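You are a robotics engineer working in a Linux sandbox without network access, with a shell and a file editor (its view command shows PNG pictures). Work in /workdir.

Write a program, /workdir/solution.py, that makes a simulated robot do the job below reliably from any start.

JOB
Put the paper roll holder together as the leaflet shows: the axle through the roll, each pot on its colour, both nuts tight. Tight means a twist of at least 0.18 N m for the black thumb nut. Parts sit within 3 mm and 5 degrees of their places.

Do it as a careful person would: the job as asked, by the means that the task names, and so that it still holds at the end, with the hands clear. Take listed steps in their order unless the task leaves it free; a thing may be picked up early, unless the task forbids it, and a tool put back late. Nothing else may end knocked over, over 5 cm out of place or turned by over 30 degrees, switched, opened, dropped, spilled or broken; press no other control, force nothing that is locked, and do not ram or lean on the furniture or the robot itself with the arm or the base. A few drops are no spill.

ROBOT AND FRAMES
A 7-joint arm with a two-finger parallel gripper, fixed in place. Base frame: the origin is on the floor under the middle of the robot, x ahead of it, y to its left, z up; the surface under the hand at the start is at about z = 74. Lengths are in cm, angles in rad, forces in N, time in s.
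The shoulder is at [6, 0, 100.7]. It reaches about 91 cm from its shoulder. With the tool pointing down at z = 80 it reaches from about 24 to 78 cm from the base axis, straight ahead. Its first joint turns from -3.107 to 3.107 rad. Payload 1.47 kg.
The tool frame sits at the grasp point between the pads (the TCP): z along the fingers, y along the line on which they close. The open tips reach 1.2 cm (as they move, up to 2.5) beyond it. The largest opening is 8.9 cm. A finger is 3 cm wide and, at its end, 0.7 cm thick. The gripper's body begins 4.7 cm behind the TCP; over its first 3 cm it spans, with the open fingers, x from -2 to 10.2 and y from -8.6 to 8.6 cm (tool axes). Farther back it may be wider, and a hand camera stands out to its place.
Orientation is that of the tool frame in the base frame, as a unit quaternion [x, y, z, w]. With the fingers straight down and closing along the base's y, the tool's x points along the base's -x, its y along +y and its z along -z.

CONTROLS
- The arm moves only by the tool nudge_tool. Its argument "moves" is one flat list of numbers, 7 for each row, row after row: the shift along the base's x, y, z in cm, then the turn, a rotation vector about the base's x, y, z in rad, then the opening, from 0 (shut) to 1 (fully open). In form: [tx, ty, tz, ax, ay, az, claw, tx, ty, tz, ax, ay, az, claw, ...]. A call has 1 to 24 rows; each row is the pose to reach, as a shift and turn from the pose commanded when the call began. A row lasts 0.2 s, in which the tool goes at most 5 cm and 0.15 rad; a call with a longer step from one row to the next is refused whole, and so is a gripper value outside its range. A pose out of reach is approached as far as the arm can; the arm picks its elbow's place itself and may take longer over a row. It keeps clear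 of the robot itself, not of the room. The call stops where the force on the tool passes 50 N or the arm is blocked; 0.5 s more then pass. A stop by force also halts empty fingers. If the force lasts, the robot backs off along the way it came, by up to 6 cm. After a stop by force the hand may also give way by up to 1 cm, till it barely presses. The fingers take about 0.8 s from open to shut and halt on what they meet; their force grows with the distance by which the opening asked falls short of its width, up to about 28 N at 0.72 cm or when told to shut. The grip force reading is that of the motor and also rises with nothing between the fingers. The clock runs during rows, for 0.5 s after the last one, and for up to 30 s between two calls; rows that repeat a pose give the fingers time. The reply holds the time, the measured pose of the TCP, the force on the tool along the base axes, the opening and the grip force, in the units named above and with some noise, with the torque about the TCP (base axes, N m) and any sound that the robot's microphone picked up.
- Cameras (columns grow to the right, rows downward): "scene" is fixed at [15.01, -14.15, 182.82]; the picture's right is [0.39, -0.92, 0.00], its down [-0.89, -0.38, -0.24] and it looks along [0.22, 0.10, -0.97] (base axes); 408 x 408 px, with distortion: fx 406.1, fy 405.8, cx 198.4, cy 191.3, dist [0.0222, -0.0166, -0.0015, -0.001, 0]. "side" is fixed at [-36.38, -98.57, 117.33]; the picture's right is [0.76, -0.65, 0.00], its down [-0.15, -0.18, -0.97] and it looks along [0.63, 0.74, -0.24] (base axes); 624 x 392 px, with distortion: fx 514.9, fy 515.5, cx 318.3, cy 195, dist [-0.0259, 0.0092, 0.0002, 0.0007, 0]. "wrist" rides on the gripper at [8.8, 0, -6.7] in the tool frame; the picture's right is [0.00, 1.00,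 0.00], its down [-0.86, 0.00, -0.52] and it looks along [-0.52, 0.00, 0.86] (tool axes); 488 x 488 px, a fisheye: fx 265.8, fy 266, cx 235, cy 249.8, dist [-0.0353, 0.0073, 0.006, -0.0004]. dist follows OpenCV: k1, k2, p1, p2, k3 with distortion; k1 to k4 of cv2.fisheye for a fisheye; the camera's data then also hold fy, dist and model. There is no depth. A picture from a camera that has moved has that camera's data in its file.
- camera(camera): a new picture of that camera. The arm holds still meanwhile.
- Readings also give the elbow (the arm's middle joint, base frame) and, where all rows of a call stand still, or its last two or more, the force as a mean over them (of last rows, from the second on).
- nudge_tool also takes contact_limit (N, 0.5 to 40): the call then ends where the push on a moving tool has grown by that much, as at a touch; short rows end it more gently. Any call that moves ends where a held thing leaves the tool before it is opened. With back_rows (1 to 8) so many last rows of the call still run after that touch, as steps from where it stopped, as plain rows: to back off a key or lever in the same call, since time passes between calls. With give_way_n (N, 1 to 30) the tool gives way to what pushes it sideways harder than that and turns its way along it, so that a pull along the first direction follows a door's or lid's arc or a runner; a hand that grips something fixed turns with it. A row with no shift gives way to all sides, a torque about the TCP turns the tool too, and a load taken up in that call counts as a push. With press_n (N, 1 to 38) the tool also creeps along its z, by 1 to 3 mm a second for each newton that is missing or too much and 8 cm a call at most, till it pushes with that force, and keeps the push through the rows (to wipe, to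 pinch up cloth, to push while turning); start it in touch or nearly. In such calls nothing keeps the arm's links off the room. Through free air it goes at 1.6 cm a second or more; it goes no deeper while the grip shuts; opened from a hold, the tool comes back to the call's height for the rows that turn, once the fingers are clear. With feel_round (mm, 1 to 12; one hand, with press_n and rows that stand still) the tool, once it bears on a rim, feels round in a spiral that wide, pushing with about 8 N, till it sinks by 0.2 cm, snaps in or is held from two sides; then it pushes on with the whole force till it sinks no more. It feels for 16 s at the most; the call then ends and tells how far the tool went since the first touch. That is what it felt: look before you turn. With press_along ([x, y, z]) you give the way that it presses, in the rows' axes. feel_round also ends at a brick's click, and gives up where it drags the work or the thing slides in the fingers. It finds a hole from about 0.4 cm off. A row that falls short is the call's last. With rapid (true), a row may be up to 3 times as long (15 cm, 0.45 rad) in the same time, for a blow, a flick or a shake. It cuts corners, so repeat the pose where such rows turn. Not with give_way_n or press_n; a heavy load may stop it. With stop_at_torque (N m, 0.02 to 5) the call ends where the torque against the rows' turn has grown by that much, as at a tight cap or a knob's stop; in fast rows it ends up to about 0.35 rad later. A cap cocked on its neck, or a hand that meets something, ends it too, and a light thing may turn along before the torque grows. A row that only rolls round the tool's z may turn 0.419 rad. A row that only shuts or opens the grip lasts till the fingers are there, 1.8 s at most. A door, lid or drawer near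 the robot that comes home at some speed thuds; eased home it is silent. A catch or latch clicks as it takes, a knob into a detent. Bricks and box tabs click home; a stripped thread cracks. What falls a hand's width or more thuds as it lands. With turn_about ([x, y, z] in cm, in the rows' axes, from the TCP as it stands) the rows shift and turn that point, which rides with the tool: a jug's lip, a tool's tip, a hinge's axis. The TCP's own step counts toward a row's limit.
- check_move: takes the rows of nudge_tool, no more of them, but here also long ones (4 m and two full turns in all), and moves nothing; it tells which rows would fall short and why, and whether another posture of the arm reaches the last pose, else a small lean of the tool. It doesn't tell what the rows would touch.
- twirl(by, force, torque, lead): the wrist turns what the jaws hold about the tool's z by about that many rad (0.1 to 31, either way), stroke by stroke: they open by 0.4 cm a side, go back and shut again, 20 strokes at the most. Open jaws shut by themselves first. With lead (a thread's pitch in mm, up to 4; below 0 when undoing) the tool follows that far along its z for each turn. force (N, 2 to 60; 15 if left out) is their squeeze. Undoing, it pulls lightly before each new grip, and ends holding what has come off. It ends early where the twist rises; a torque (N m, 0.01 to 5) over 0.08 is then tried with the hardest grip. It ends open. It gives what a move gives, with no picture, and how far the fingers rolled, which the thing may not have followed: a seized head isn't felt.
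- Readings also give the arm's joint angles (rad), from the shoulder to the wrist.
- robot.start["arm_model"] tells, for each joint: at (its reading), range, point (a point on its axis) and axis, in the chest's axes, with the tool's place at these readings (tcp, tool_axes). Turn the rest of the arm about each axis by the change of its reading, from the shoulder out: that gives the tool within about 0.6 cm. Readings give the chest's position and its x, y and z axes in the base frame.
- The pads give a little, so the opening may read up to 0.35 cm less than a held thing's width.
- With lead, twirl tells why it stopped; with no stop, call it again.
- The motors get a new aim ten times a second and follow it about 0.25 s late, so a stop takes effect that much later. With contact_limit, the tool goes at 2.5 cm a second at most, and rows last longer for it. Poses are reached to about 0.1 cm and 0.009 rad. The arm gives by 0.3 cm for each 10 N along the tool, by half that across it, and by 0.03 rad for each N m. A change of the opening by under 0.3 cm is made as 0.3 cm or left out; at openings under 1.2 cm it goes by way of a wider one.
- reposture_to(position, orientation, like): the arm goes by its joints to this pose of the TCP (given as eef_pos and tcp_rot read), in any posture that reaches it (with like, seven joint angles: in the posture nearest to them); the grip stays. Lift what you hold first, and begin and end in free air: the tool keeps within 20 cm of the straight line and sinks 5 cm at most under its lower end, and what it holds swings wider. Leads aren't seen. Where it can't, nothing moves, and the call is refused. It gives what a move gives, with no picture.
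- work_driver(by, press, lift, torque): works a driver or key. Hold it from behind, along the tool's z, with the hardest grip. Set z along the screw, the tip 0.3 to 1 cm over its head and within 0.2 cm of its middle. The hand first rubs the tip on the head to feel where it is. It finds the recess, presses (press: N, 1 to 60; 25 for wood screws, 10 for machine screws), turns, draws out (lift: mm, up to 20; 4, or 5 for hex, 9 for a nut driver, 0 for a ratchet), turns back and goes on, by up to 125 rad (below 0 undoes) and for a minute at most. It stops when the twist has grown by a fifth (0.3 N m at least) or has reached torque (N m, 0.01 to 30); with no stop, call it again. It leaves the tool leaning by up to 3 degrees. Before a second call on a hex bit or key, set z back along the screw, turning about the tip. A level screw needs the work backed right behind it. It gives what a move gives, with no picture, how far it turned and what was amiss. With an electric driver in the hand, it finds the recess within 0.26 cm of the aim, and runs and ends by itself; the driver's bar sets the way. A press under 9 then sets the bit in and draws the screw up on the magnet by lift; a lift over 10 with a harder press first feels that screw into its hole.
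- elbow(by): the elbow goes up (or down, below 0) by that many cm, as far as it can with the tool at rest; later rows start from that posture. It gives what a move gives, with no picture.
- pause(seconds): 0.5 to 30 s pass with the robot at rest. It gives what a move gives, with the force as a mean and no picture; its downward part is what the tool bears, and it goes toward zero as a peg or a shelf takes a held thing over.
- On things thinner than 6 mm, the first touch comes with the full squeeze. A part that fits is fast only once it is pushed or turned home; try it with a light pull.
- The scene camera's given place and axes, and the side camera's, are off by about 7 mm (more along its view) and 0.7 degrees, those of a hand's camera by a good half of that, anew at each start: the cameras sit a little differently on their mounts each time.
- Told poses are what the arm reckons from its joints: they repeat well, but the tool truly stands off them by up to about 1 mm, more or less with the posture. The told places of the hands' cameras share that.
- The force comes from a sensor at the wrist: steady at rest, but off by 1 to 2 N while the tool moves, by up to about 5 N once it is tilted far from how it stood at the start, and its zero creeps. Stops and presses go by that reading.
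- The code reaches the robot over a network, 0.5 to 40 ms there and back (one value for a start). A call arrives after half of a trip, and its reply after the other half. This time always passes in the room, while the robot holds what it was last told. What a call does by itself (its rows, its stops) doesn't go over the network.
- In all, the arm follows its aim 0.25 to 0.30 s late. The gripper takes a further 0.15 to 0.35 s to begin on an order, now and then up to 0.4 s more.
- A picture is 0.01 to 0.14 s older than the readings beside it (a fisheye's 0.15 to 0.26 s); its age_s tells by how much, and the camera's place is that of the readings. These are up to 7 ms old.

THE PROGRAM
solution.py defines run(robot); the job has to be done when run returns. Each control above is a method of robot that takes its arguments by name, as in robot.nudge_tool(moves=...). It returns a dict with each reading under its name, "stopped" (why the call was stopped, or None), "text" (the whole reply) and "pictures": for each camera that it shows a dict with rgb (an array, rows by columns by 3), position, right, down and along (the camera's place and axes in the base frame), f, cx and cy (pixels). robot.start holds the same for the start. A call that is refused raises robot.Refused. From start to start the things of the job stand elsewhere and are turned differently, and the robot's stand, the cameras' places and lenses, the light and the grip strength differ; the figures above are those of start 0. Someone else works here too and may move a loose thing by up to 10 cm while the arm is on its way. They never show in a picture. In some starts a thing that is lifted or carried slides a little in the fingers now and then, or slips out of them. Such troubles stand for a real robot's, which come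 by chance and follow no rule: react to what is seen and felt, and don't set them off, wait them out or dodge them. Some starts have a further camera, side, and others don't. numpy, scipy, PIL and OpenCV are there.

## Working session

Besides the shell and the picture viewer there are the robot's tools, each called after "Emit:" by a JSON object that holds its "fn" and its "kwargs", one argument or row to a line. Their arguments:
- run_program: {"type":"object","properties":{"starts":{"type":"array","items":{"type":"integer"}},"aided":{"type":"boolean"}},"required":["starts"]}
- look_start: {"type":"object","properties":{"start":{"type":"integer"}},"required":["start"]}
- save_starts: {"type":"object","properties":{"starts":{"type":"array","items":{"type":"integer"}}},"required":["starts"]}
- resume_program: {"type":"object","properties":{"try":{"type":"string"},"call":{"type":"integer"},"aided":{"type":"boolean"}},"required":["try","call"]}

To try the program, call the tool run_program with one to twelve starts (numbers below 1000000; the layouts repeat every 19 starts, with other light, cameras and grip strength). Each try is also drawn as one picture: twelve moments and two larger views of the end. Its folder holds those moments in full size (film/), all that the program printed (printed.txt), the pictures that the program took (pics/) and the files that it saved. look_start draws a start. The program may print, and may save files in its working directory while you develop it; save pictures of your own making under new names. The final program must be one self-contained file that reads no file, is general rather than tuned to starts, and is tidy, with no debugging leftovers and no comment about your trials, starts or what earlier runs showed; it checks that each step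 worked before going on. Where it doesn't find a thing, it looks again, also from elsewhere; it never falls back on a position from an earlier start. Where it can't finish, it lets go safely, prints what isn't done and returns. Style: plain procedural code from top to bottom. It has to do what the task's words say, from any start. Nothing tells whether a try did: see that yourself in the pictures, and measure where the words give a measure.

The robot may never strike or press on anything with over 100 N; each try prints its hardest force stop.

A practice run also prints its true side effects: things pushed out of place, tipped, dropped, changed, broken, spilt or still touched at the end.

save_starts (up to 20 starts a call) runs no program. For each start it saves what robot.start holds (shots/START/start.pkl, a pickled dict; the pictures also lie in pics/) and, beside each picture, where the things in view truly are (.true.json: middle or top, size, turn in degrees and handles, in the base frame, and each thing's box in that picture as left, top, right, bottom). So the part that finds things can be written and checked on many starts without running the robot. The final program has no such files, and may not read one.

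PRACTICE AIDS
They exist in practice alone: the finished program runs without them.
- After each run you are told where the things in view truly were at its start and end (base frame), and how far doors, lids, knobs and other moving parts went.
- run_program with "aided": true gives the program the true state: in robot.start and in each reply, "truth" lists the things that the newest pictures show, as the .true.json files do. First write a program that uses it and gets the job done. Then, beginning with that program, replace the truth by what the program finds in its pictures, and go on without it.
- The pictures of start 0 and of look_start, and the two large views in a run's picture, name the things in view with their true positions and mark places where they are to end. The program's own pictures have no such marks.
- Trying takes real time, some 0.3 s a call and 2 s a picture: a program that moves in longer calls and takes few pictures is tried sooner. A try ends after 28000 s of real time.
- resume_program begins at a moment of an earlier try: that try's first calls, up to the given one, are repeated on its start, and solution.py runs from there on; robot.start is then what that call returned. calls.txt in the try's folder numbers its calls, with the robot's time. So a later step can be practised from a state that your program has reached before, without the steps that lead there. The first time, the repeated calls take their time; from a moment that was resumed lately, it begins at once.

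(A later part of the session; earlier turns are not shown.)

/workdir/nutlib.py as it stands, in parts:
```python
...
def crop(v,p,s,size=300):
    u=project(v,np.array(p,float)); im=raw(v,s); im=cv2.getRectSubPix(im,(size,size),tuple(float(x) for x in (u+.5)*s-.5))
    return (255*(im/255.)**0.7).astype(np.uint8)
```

View /workdir/o.png

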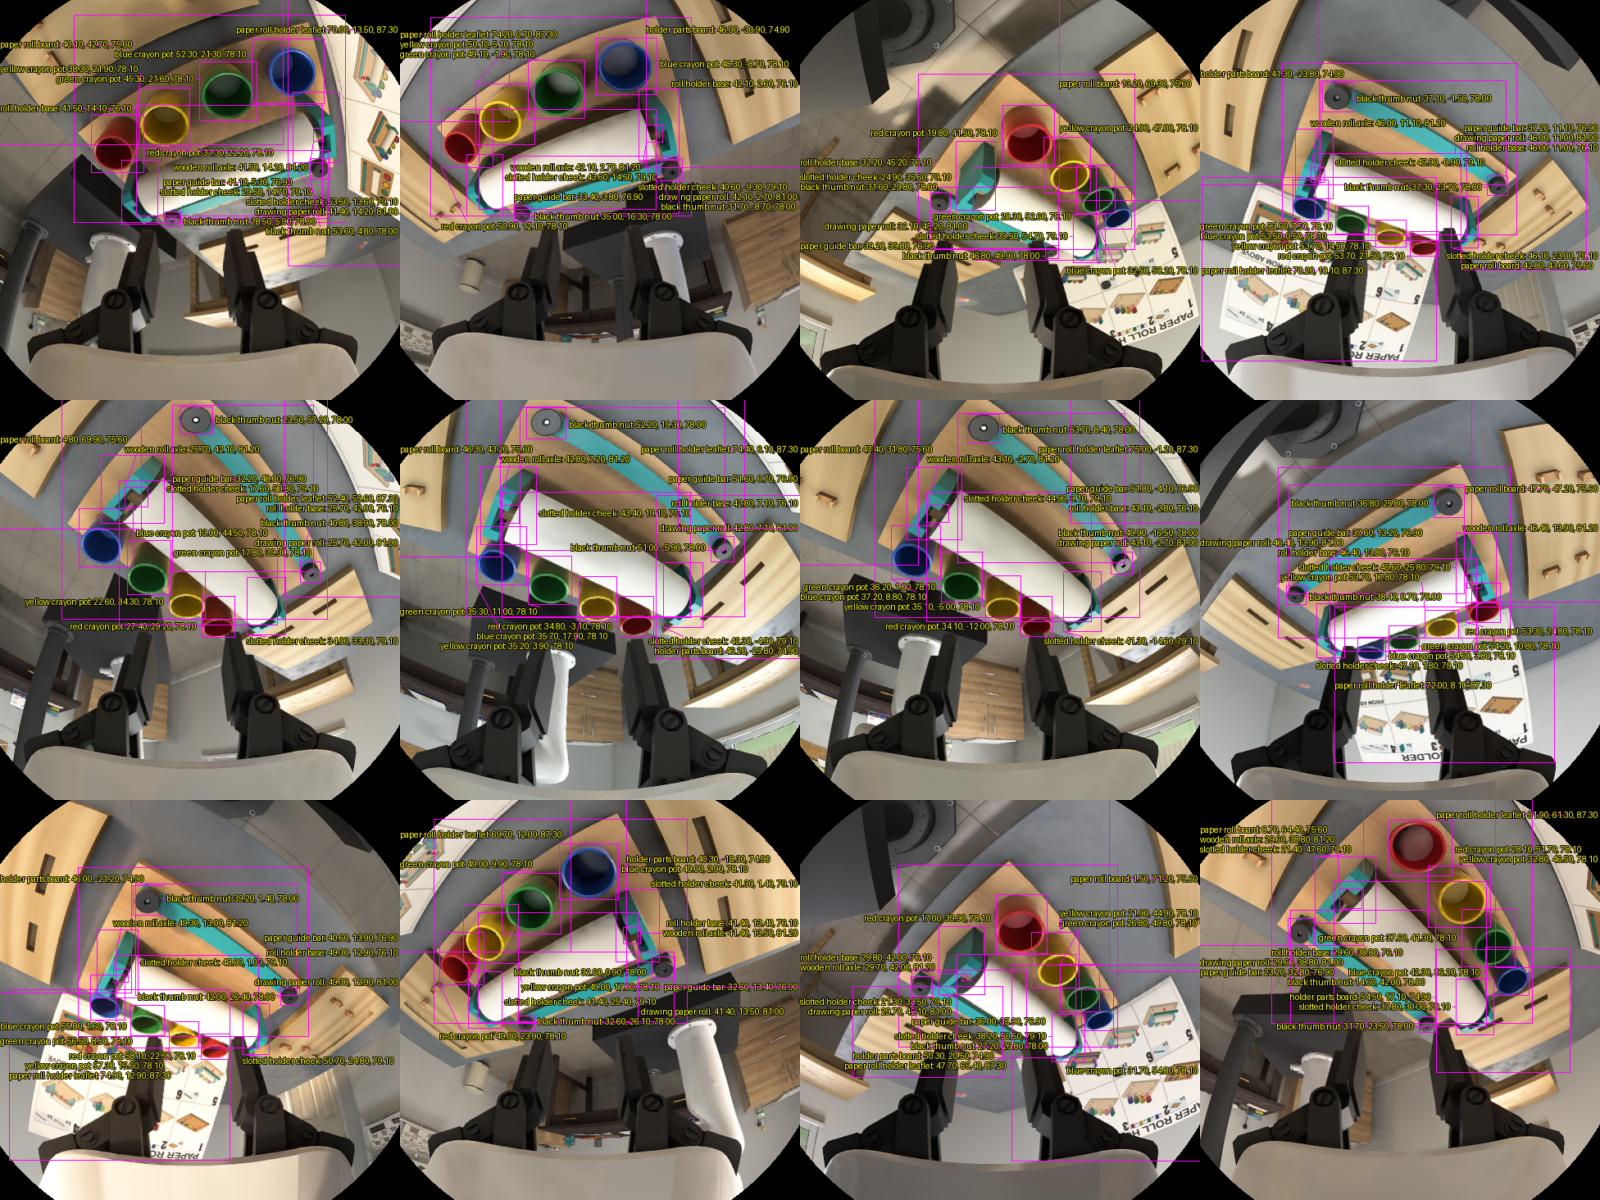

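Emit:
{"fn": "run_program", "kwargs": {
  "starts": [316,317,318,319,320,321,322]
}}

```text
start 316: the program ran to its end; ended at 1490 s after 987 calls; force stops 0; side effects: none; picture: runs/027_start316/film.png
truly, at the start (base frame, cm): roll holder base middle [31.7, 49.8, 76.1], turned -46.0 degrees; slotted holder cheek middle [45.0, 24.0, 78.9], turned -46.0 degrees; slotted holder cheek middle [52.9, 31.7, 78.9], turned -46.0 degrees; green crayon pot middle [55.0, 21.9, 78.6], turned -30.0 degrees; red crayon pot middle [60.0, 12.0, 78.6], turned -8.0 degrees; blue crayon pot middle [71.7, 29.4, 77.5], turned 151.0 degrees; yellow crayon pot middle [68.2, 38.7, 76.5], turned 130.0 degrees; drawing paper roll middle [2.3, 76.2, 78.0], turned 52.0 degrees; wooden roll axle middle [8.7, 71.2, 77.6], turned 52.0 degrees; paper guide bar middle [14.2, 66.8, 77.1], turned 52.0 degrees; black thumb nut middle [63.4, 17.9, 76.4], turned 139.0 degrees; black thumb nut middle [42.0, 30.4, 75.4], turned -132.0 degrees; holder parts board middle [53.9, 22.1, 74.9], turned -46.0 degrees
truly, at the end (base frame, cm): roll holder base middle [31.7, 49.2, 76.1], turned -45.0 degrees; slotted holder cheek middle [23.3, 57.7, 79.1], turned -46.0 degrees; slotted holder cheek middle [40.1, 40.6, 79.1], turned 135.0 degrees; green crayon pot middle [39.5, 52.0, 78.1], turned 30.0 degrees; red crayon pot middle [29.7, 62.0, 78.1], turned 63.0 degrees; blue crayon pot middle [44.5, 47.1, 78.1], turned 138.0 degrees; yellow crayon pot middle [34.6, 57.1, 78.1], turned -132.0 degrees; drawing paper roll middle [31.7, 49.1, 81.0], turned -45.0 degrees; wooden roll axle middle [31.6, 49.2, 81.2], turned -45.0 degrees; paper guide bar middle [25.5,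 43.0, 76.9], turned 134.0 degrees; black thumb nut middle [34.3, 34.0, 78.0], turned -47.0 degrees; black thumb nut middle [16.6, 51.9, 78.0], turned 124.0 degrees; paper roll holder leaflet middle [50.0, 70.5, 87.3], turned -44.0 degrees; holder parts board middle [53.9, 22.1, 74.9], turned -46.0 degrees
Setback: the red pot has moved
Setback: the second nut is upside down
The paper roll holder is put together.

start 317: the program ran to its end; ended at 1235 s after 762 calls; force stops 0; side effects: none; picture: runs/027_start317/film.png
truly, at the start (base frame, cm): roll holder base middle [42.2, 2.0, 76.1], turned -97.0 degrees; slotted holder cheek middle [41.6, -21.9, 78.9], turned -90.0 degrees; slotted holder cheek middle [52.6, -21.9, 78.9], turned -90.0 degrees; green crayon pot middle [49.6, -34.2, 78.6], turned 10.0 degrees; red crayon pot middle [33.7, -41.4, 78.6], turned 77.0 degrees; blue crayon pot middle [69.4, -29.4, 76.5], turned -88.0 degrees; yellow crayon pot middle [60.1, -40.2, 78.6], turned 20.0 degrees; drawing paper roll middle [48.3, 42.1, 78.0], turned -3.0 degrees; wooden roll axle middle [47.9, 33.9, 77.6], turned -3.0 degrees; paper guide bar middle [47.6, 26.9, 77.1], turned -3.0 degrees; black thumb nut middle [31.9, -26.2, 76.4], turned 139.0 degrees; black thumb nut middle [31.7, -20.5, 76.4], turned 101.0 degrees; paper roll board middle [48.0, 34.9, 75.6], turned -93.0 degrees
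truly, at the end (base frame, cm): roll holder base middle [41.9, 2.0, 76.1], turned -97.0 degrees; slotted holder cheek middle [43.5, 13.9, 79.1], turned -98.0 degrees; slotted holder cheek middle [40.4, -9.9, 79.1], turned 83.0 degrees; green crayon pot middle [49.1, -2.4, 78.1], turned 90.0 degrees; red crayon pot middle [50.9, 11.5, 78.1], turned 158.0 degrees; blue crayon pot middle [48.2, -9.4, 78.1], turned -145.0 degrees; yellow crayon pot middle [50.0, 4.6, 78.1], turned 64.0 degrees; drawing paper roll middle [41.9, 2.0, 81.0], turned 83.0 degrees; wooden roll axle middle [42.0, 2.1, 81.2], turned 83.0 degrees; paper guide bar middle [33.2, 3.1, 76.9], turned 83.0 degrees; black thumb nut middle [31.6, -9.4, 78.0], turned -61.0 degrees; black thumb nut middle [34.8, 15.6, 78.0], turned -49.0 degrees; holder parts board middle [46.7, -29.4, 74.9], turned -90.0 degrees
Setback: the red pot has moved
The paper roll holder is put together.

start 318: the program ran to its end; ended at 1277 s after 872 calls; force stops 0; side effects: none; picture: runs/027_start318/film.png
truly, at the start (base frame, cm): roll holder base middle [43.8, -0.7, 76.1], turned -91.0 degrees; slotted holder cheek middle [40.2, -31.0, 78.9], turned -92.0 degrees; slotted holder cheek middle [51.1, -31.4, 78.9], turned -92.0 degrees; green crayon pot middle [45.0, -42.1, 78.6], turned 160.0 degrees; red crayon pot middle [40.6, -50.6, 78.6], turned -53.0 degrees; blue crayon pot middle [56.0, -40.4, 78.6], turned -173.0 degrees; yellow crayon pot middle [58.3, -49.1, 78.6], turned -24.0 degrees; drawing paper roll middle [48.1, 38.5, 78.0], turned -7.0 degrees; wooden roll axle middle [47.1, 30.4, 77.6], turned -7.0 degrees; paper guide bar middle [46.2, 23.5, 77.1], turned -7.0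 degrees; black thumb nut middle [41.7, -24.6, 75.4], turned -2.0 degrees; black thumb nut middle [33.5, -32.6, 76.4], turned -150.0 degrees; paper roll holder leaflet middle [75.0, 1.9, 87.3], turned -90.0 degrees; paper roll board middle [47.2, 31.4, 75.6], turned -97.0 degrees
truly, at the end (base frame, cm): roll holder base middle [43.9, -0.7, 76.1], turned -91.0 degrees; slotted holder cheek middle [44.1, 11.3, 79.1], turned -91.0 degrees; slotted holder cheek middle [43.7, -12.7, 79.1], turned 89.0 degrees; green crayon pot middle [51.5, -4.4, 78.1], turned 161.0 degrees; red crayon pot middle [51.7, 9.7, 78.1], turned 14.0 degrees; blue crayon pot middle [51.3, -11.4, 78.1], turned 176.0 degrees; yellow crayon pot middle [51.6, 2.6, 78.1], turned 71.0 degrees; drawing paper roll middle [43.9, -0.7, 81.0], turned 89.0 degrees; wooden roll axle middle [43.9, -0.7, 81.2], turned 89.0 degrees; paper guide bar middle [35.1, -0.5, 76.9], turned -91.0 degrees; black thumb nut middle [35.3, 12.0, 78.0], turned -146.0 degrees; black thumb nut middle [34.9, -13.1, 78.0], turned 17.0 degrees; paper roll holder leaflet middle [75.0, 1.9, 87.3], turned -90.0 degrees; holder parts board middle [44.9, -38.6, 74.9], turned -92.0 degrees; paper roll board middle [47.2, 31.4, 75.6], turned -97.0 degrees
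Setback: the second nut is upside down
The paper roll holder is put together.

start 319: the program ran to its end; ended at 1246 s after 828 calls; force stops 0; side effects: none; picture: runs/027_start319/film.png
truly, at the start (base frame, cm): roll holder base middle [47.6, 4.5, 76.1], turned -85.0 degrees; slotted holder cheek middle [41.7, -21.5, 78.9], turned -91.0 degrees; slotted holder cheek middle [52.7, -21.6, 78.9], turned -91.0 degrees; green crayon pot middle [44.1, -29.0, 78.6], turned -91.0 degrees; red crayon pot middle [34.9, -29.9, 78.6], turned -90.0 degrees; blue crayon pot middle [59.9, -24.0, 78.6], turned -173.0 degrees; yellow crayon pot middle [57.5, -36.7, 78.6], turned -117.0 degrees; drawing paper roll middle [46.4, 44.3, 78.0], turned 4.0 degrees; wooden roll axle middle [47.0, 36.1, 77.6], turned 4.0 degrees; paper guide bar middle [47.5, 29.1, 77.1], turned 4.0 degrees; black thumb nut middle [52.2, -13.4, 74.6], turned 167.0 degrees; black thumb nut middle [33.4, -18.3, 76.4], turned -123.0 degrees; holder parts board middle [46.6, -29.0, 74.9], turned -91.0 degrees
truly, at the end (base frame, cm): roll holder base middle [47.5, 4.5, 76.1], turned -85.0 degrees; slotted holder cheek middle [48.6, -7.5, 79.1], turned 95.0 degrees; slotted holder cheek middle [46.4, 16.4, 79.1], turned -85.0 degrees; green crayon pot middle [55.5, 1.7, 78.1], turned -93.0 degrees; red crayon pot middle [54.1, 15.6, 78.1], turned -19.0 degrees; blue crayon pot middle [56.1, -5.2, 78.1], turned -154.0 degrees; yellow crayon pot middle [54.8, 8.6, 78.1], turned -38.0 degrees; drawing paper roll middle [47.5, 4.5, 81.0], turned 95.0 degrees; wooden roll axle middle [47.5, 4.5, 81.2], turned 95.0 degrees; paper guide bar middle [38.8, 3.7, 76.9],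 turned 95.0 degrees; black thumb nut middle [39.9, -8.9, 78.0], turned 38.0 degrees; black thumb nut middle [37.6, 16.2, 78.0], turned 88.0 degrees; paper roll board middle [47.0, 37.1, 75.6], turned -86.0 degrees; paper roll holder leaflet middle [74.8, 7.3, 87.3], turned -91.0 degrees
Setback: the second nut is upside down
The paper roll holder is put together.

start 320: the program ran to its end; ended at 1169 s after 724 calls; force stops 0; side effects: none; picture: runs/027_start320/film.png
truly, at the start (base frame, cm): roll holder base middle [44.5, 13.0, 76.1], turned 85.0 degrees; slotted holder cheek middle [41.8, -14.7, 78.9], turned -85.0 degrees; slotted holder cheek middle [52.8, -13.8, 78.9], turned -85.0 degrees; green crayon pot middle [45.0, -22.0, 78.6], turned -85.0 degrees; red crayon pot middle [47.4, -32.7, 78.6], turned -59.0 degrees; blue crayon pot middle [68.6, -16.3, 76.5], turned -68.0 degrees; yellow crayon pot middle [66.2, -31.1, 77.5], turned 21.0 degrees; drawing paper roll middle [47.6, 56.5, 78.0], turned -9.0 degrees; wooden roll axle middle [46.3, 48.4, 77.6], turned -9.0 degrees; paper guide bar middle [45.2, 41.5, 77.1], turned -9.0 degrees; black thumb nut middle [53.5, -20.3, 76.4], turned 134.0 degrees; black thumb nut middle [37.9, -27.9, 76.4], turned -69.0 degrees; holder parts board middle [47.5, -21.8, 74.9], turned -85.0 degrees
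truly, at the end (base frame, cm): roll holder base middle [44.3, 12.7, 76.1], turned 84.0 degrees; slotted holder cheek middle [45.4, 24.6, 79.1], turned -96.0 degrees; slotted holder cheek middle [43.2, 0.7, 79.1], turned 84.0 degrees; green crayon pot middle [37.2, 16.9, 78.1], turned -17.0 degrees; red crayon pot middle [35.8, 3.0, 78.1], turned 18.0 degrees; blue crayon pot middle [37.8, 23.9, 78.1], turned -40.0 degrees; yellow crayon pot middle [36.5, 10.0, 78.1], turned 71.0 degrees; drawing paper roll middle [44.3, 12.7, 81.0], turned -95.0 degrees; wooden roll axle middle [44.3, 12.8, 81.2], turned -95.0 degrees; paper guide bar middle [53.1, 11.8, 76.9], turned 84.0 degrees; black thumb nut middle [54.3, 24.4, 78.0], turned -44.0 degrees; black thumb nut middle [51.9, -0.7, 78.0], turned 121.0 degrees; paper roll holder leaflet middle [75.0, 12.5, 87.3], turned -90.0 degrees; paper roll board middle [46.5, 49.4, 75.6], turned -99.0 degrees; holder parts board middle [47.5, -21.8, 74.9], turned -85.0 degrees
The paper roll holder is put together.

start 321: the program ran to its end; ended at 1276 s after 857 calls; force stops 0; side effects: none; picture: runs/027_start321/film.png
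truly, at the start (base frame, cm): roll holder base middle [37.8, 47.3, 76.1], turned -46.0 degrees; slotted holder cheek middle [49.0, 21.4, 78.9], turned -41.0 degrees; slotted holder cheek middle [56.3, 29.7, 78.9], turned -41.0 degrees; green crayon pot middle [55.6, 19.8, 78.6], turned 177.0 degrees; red crayon pot middle [68.0, 1.8, 76.5], turned 50.0 degrees; blue crayon pot middle [61.0, 36.2, 78.6], turned 16.0 degrees; yellow crayon pot middle [69.7, 29.7, 78.6], turned 73.0 degrees; drawing paper roll middle [6.4, 72.1, 78.0], turned 51.0 degrees; wooden roll axle middle [12.7, 66.9, 77.6], turned 51.0 degrees; paper guide bar middle [18.1, 62.5, 77.1], turned 51.0 degrees; black thumb nut middle [47.1, 14.1, 76.4], turned 59.0 degrees; black thumb nut middle [56.9, -1.0, 75.4], turned -13.0 degrees; paper roll board middle [12.0, 67.6, 75.6], turned -39.0 degrees
truly, at the end (base frame, cm): roll holder base middle [37.7, 47.2, 76.1], turned -46.0 degrees; slotted holder cheek middle [29.4, 55.9, 79.1], turned -46.0 degrees; slotted holder cheek middle [46.0, 38.6, 79.1], turned 134.0 degrees; green crayon pot middle [45.7, 50.0, 78.1], turned -116.0 degrees; red crayon pot middle [36.0, 60.1, 78.1], turned 94.0 degrees; blue crayon pot middle [50.4, 44.9, 78.1], turned 77.0 degrees; yellow crayon pot middle [40.8, 55.1, 78.1], turned 134.0 degrees; drawing paper roll middle [37.8, 47.2, 81.0], turned 134.0 degrees; wooden roll axle middle [37.8, 47.2, 81.2], turned 134.0 degrees; paper guide bar middle [31.3, 41.2, 76.9], turned 134.0 degrees; black thumb nut middle [40.1, 32.1, 78.0], turned -135.0 degrees; black thumb nut middle [22.6, 50.3, 78.0], turned 120.0 degrees; paper roll board middle [12.0, 67.6, 75.6], turned -39.0 degrees; holder parts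 board middle [57.9, 20.2, 74.9], turned -41.0 degrees
The paper roll holder is put together.

start 322: the program ran to its end; ended at 1219 s after 828 calls; force stops 0; side effects: none; picture: runs/027_start322/film.png
truly, at the start (base frame, cm): roll holder base middle [30.2, 40.8, 76.1], turned 45.0 degrees; slotted holder cheek middle [43.9, 19.2, 78.9], turned -37.0 degrees; slotted holder cheek middle [50.5, 28.0, 78.9], turned -37.0 degrees; green crayon pot middle [52.1, 19.5, 78.6], turned -65.0 degrees; red crayon pot middle [65.9, 4.1, 76.5], turned 55.0 degrees; blue crayon pot middle [54.6, 36.0, 78.6], turned 152.0 degrees; yellow crayon pot middle [74.3, 15.9, 76.5], turned -131.0 degrees; drawing paper roll middle [5.4, 67.0, 78.0], turned 41.0 degrees; wooden roll axle middle [10.7, 60.8, 77.6], turned 41.0 degrees; paper guide bar middle [15.3, 55.5, 77.1], turned 41.0 degrees; black thumb nut middle [40.4, 11.1, 76.4], turned 48.0 degrees; black thumb nut middle [45.4, 9.3, 76.4], turned 135.0 degrees; holder parts board middle [52.9, 18.7, 74.9], turned -37.0 degrees
truly, at the end (base frame, cm): roll holder base middle [30.2, 40.7, 76.1], turned 45.0 degrees; slotted holder cheek middle [21.7, 32.2, 79.1], turned 45.0 degrees; slotted holder cheek middle [38.6, 49.2, 79.1], turned -135.0 degrees; green crayon pot middle [27.3, 48.6, 78.1], turned -33.0 degrees; red crayon pot middle [17.4, 38.7, 78.1], turned 35.0 degrees; blue crayon pot middle [32.2, 53.5, 78.1], turned -158.0 degrees; yellow crayon pot middle [22.3, 43.7, 78.1], turned 94.0 degrees; drawing paper roll middle [30.2, 40.8, 81.0], turned 45.0 degrees; wooden roll axle middle [30.2, 40.8, 81.2], turned 45.0 degrees; paper guide bar middle [36.4, 34.5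, 76.9], turned 45.0 degrees; black thumb nut middle [27.5, 25.6, 78.0], turned -142.0 degrees; black thumb nut middle [45.3, 43.4, 78.0], turned -57.0 degrees; holder parts board middle [52.9, 18.7, 74.9], turned -37.0 degrees; paper roll holder leaflet middle [52.8, 60.3, 87.3], turned -45.0 degrees; paper roll board middle [10.1, 61.6, 75.6], turned -49.0 degrees
The paper roll holder is put together.
```

```bash
cd /workdir; python3 - <<'E'
s=open('chk26.py').read()
i,j=s.index('D={'),s.index('top=')
new='''D={
316:[(31.7,49.2,-45),(23.3,57.7,79.1),(40.1,40.6,79.1),(39.5,52.0,78.1),(29.7,62.0,78.1),(44.5,47.1,78.1),(34.6,57.1,78.1),(31.7,49.1,81),(31.6,49.2,81.2),(25.5,43.0,76.9),(34.3,34.0,78),(16.6,51.9,78)],
317:[(41.9,2.0,-97),(43.5,13.9,79.1),(40.4,-9.9,79.1),(49.1,-2.4,78.1),(50.9,11.5,78.1),(48.2,-9.4,78.1),(50.0,4.6,78.1),(41.9,2.0,81),(42.0,2.1,81.2),(33.2,3.1,76.9),(31.6,-9.4,78),(34.8,15.6,78)],
318:[(43.9,-0.7,-91),(44.1,11.3,79.1),(43.7,-12.7,79.1),(51.5,-4.4,78.1),(51.7,9.7,78.1),(51.3,-11.4,78.1),(51.6,2.6,78.1),(43.9,-0.7,81),(43.9,-0.7,81.2),(35.1,-0.5,76.9),(35.3,12.0,78),(34.9,-13.1,78)],
319:[(47.5,4.5,-85),(48.6,-7.5,79.1),(46.4,16.4,79.1),(55.5,1.7,78.1),(54.1,15.6,78.1),(56.1,-5.2,78.1),(54.8,8.6,78.1),(47.5,4.5,81),(47.5,4.5,81.2),(38.8,3.7,76.9),(39.9,-8.9,78),(37.6,16.2,78)],
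320:[(44.3,12.7,84),(45.4,24.6,79.1),(43.2,0.7,79.1),(37.2,16.9,78.1),(35.8,3.0,78.1),(37.8,23.9,78.1),(36.5,10.0,78.1),(44.3,12.7,81),(44.3,12.8,81.2),(53.1,11.8,76.9),(54.3,24.4,78),(51.9,-0.7,78)],
321:[(37.7,47.2,-46),(29.4,55.9,79.1),(46.0,38.6,79.1),(45.7,50.0,78.1),(36.0,60.1,78.1),(50.4,44.9,78.1),(40.8,55.1,78.1),(37.8,47.2,81),(37.8,47.2,81.2),(31.3,41.2,76.9),(40.1,32.1,78),(22.6,50.3,78)],
322:[(30.2,40.7,45),(21.7,32.2,79.1),(38.6,49.2,79.1),(27.3,48.6,78.1),(17.4,38.7,78.1),(32.2,53.5,78.1),(22.3,43.7,78.1),(30.2,40.8,81),(30.2,40.8,81.2),(36.4,34.5,76.9),(27.5,25.6,78),(45.3,43.4,78)],
}
'''
exec(s[:i]+new+s[j:])
from PIL import Image
import glob
ims=[Image.open(f).crop((760,600,1160,1000)) for f in sorted(glob.glob('/workdir/runs/027_*/film.png'))]
o=Image.new('RGB',(1600,800))
for i,m in enumerate(ims): o.paste(m,(i%4*400,i//4*400))
o.save('/workdir/o.png')
E
for r in runs/027_*; do echo $r $(grep -c twirl $r/calls.txt); done; cmp solution.py runs/027_start322/solution.py && cmp solution.py runs/026_start304/solution.py && echo same; cat runs/02[67]_*/printed.txt | sort | uniq -c; grep -n '#' solution.py | cut -c1-140
```

```text
316 worst 1.0 mm [0.5 0.8 0.9 0.2 0.2 0.8 1.  1.  0.6 0.6 0.7]
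317 worst 1.5 mm [1.  0.1 1.  1.5 0.8 1.5 0.  1.4 0.4 0.3 0.6]
318 worst 0.9 mm [0.3 0.3 0.9 0.5 0.6 0.6 0.  0.  0.4 0.9 0.6]
319 worst 1.1 mm [0.5 0.5 1.1 0.6 0.8 1.  0.  0.  0.7 0.5 0.5]
320 worst 1.3 mm [0.7 0.7 1.3 0.8 0.6 1.1 0.  1.  0.7 0.4 0.6]
321 worst 1.2 mm [0.3 0.8 1.2 0.8 0.6 1.2 1.  1.  0.9 1.1 0.8]
322 worst 1.1 mm [0.2 0.9 0.5 0.5 0.5 1.1 1.  1.  0.4 0.5 0.5]
runs/027_start316 3
runs/027_start317 3
runs/027_start318 2
runs/027_start319 2
runs/027_start320 2
runs/027_start321 2
runs/027_start322 2
same
      1 Setback: the first nut is upside down
      1 Setback: the green pot has moved
      3 Setback: the red pot has moved
      2 Setback: the roll slipped out of the fingers
      6 Setback: the second nut is upside down
      3 Setback: the second nut slipped out of the fingers
      1 Setback: the yellow pot has moved
     19 The paper roll holder is put together.
19:# The kit. Places on the base are counted from the middle of its top.
38:# The robot, and the table's height until it has been measured.
46:state = {}      # the robot, its last reading, the pose and opening last asked for, and so on
47:places = {}     # name -> pose of each thing that is known and not in the hand
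48:held = {}       # name -> pose in the tool frame of what the hand carries
55:# ---------------------------------------------------------------- poses
122:# ---------------------------------------------------------------- models
123:# An edge sample is a row: point, tangent, the normals of its two faces, sort, paint.
124:# A sharp edge shows wherever one of its faces does, a round one only in the outline,
125:# and a rough one serves only to bring the model near. A mouth must be darker inside.
340:# ---------------------------------------------------------------- the arm
550:# ---------------------------------------------------------------- pictures
854:# ---------------------------------------------------------------- finding things
856:LEVEL = (3, 3, 0.01, 0.001, 0.001, 0.3)     # doubts for a fit: the thing lies flat at a known height,
857:FLAT = (3, 3, 0.5, 0.001, 0.001, 0.3)       # at some height,
858:FREE = (3, 3, 1.0, 0.5, 0.5, 0.5)           # or it may lie in any way
859:GOOD = 0.48                                 # the share of its edges that a thing must show
1095:# ---------------------------------------------------------------- looking
1287:# ---------------------------------------------------------------- taking hold and putting down
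1288:# A grip is a thing's pose in the tool frame. A goal is a thing's pose together with the
1289:# step that leads from there back to where its straight way in begins.
1291:PLAY = 0.5          # the gap between an open finger and the thing
1292:STAND_OFF = 6.0     # how far back the hand begins and ends its way to a grip
1305:    # Cost, width, the frame in the thing that is gripped, quarter turns about its z, pitches in
1306:    # 15 degree steps, and the x and z of its origin between the pads.
1580:# ---------------------------------------------------------------- the steps of the leaflet
1581:# Each step looks at how its part lies, does the next thing that is needed, and tells
1582:# whether it found the part finished.
1584:# How far above its seat a part is brought, and how deep its seat is from there.
```

View /workdir/o.png

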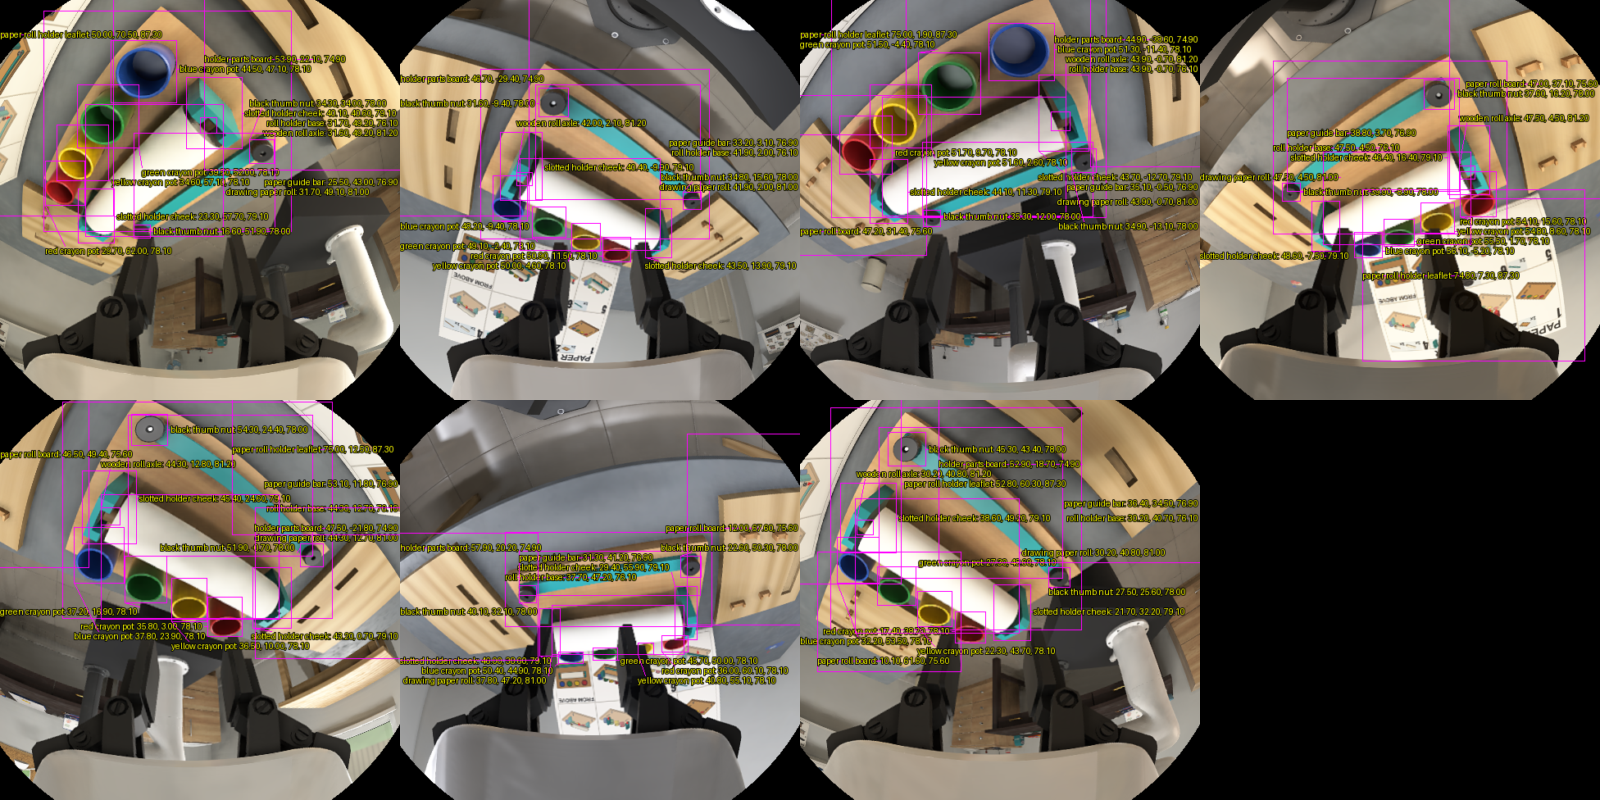

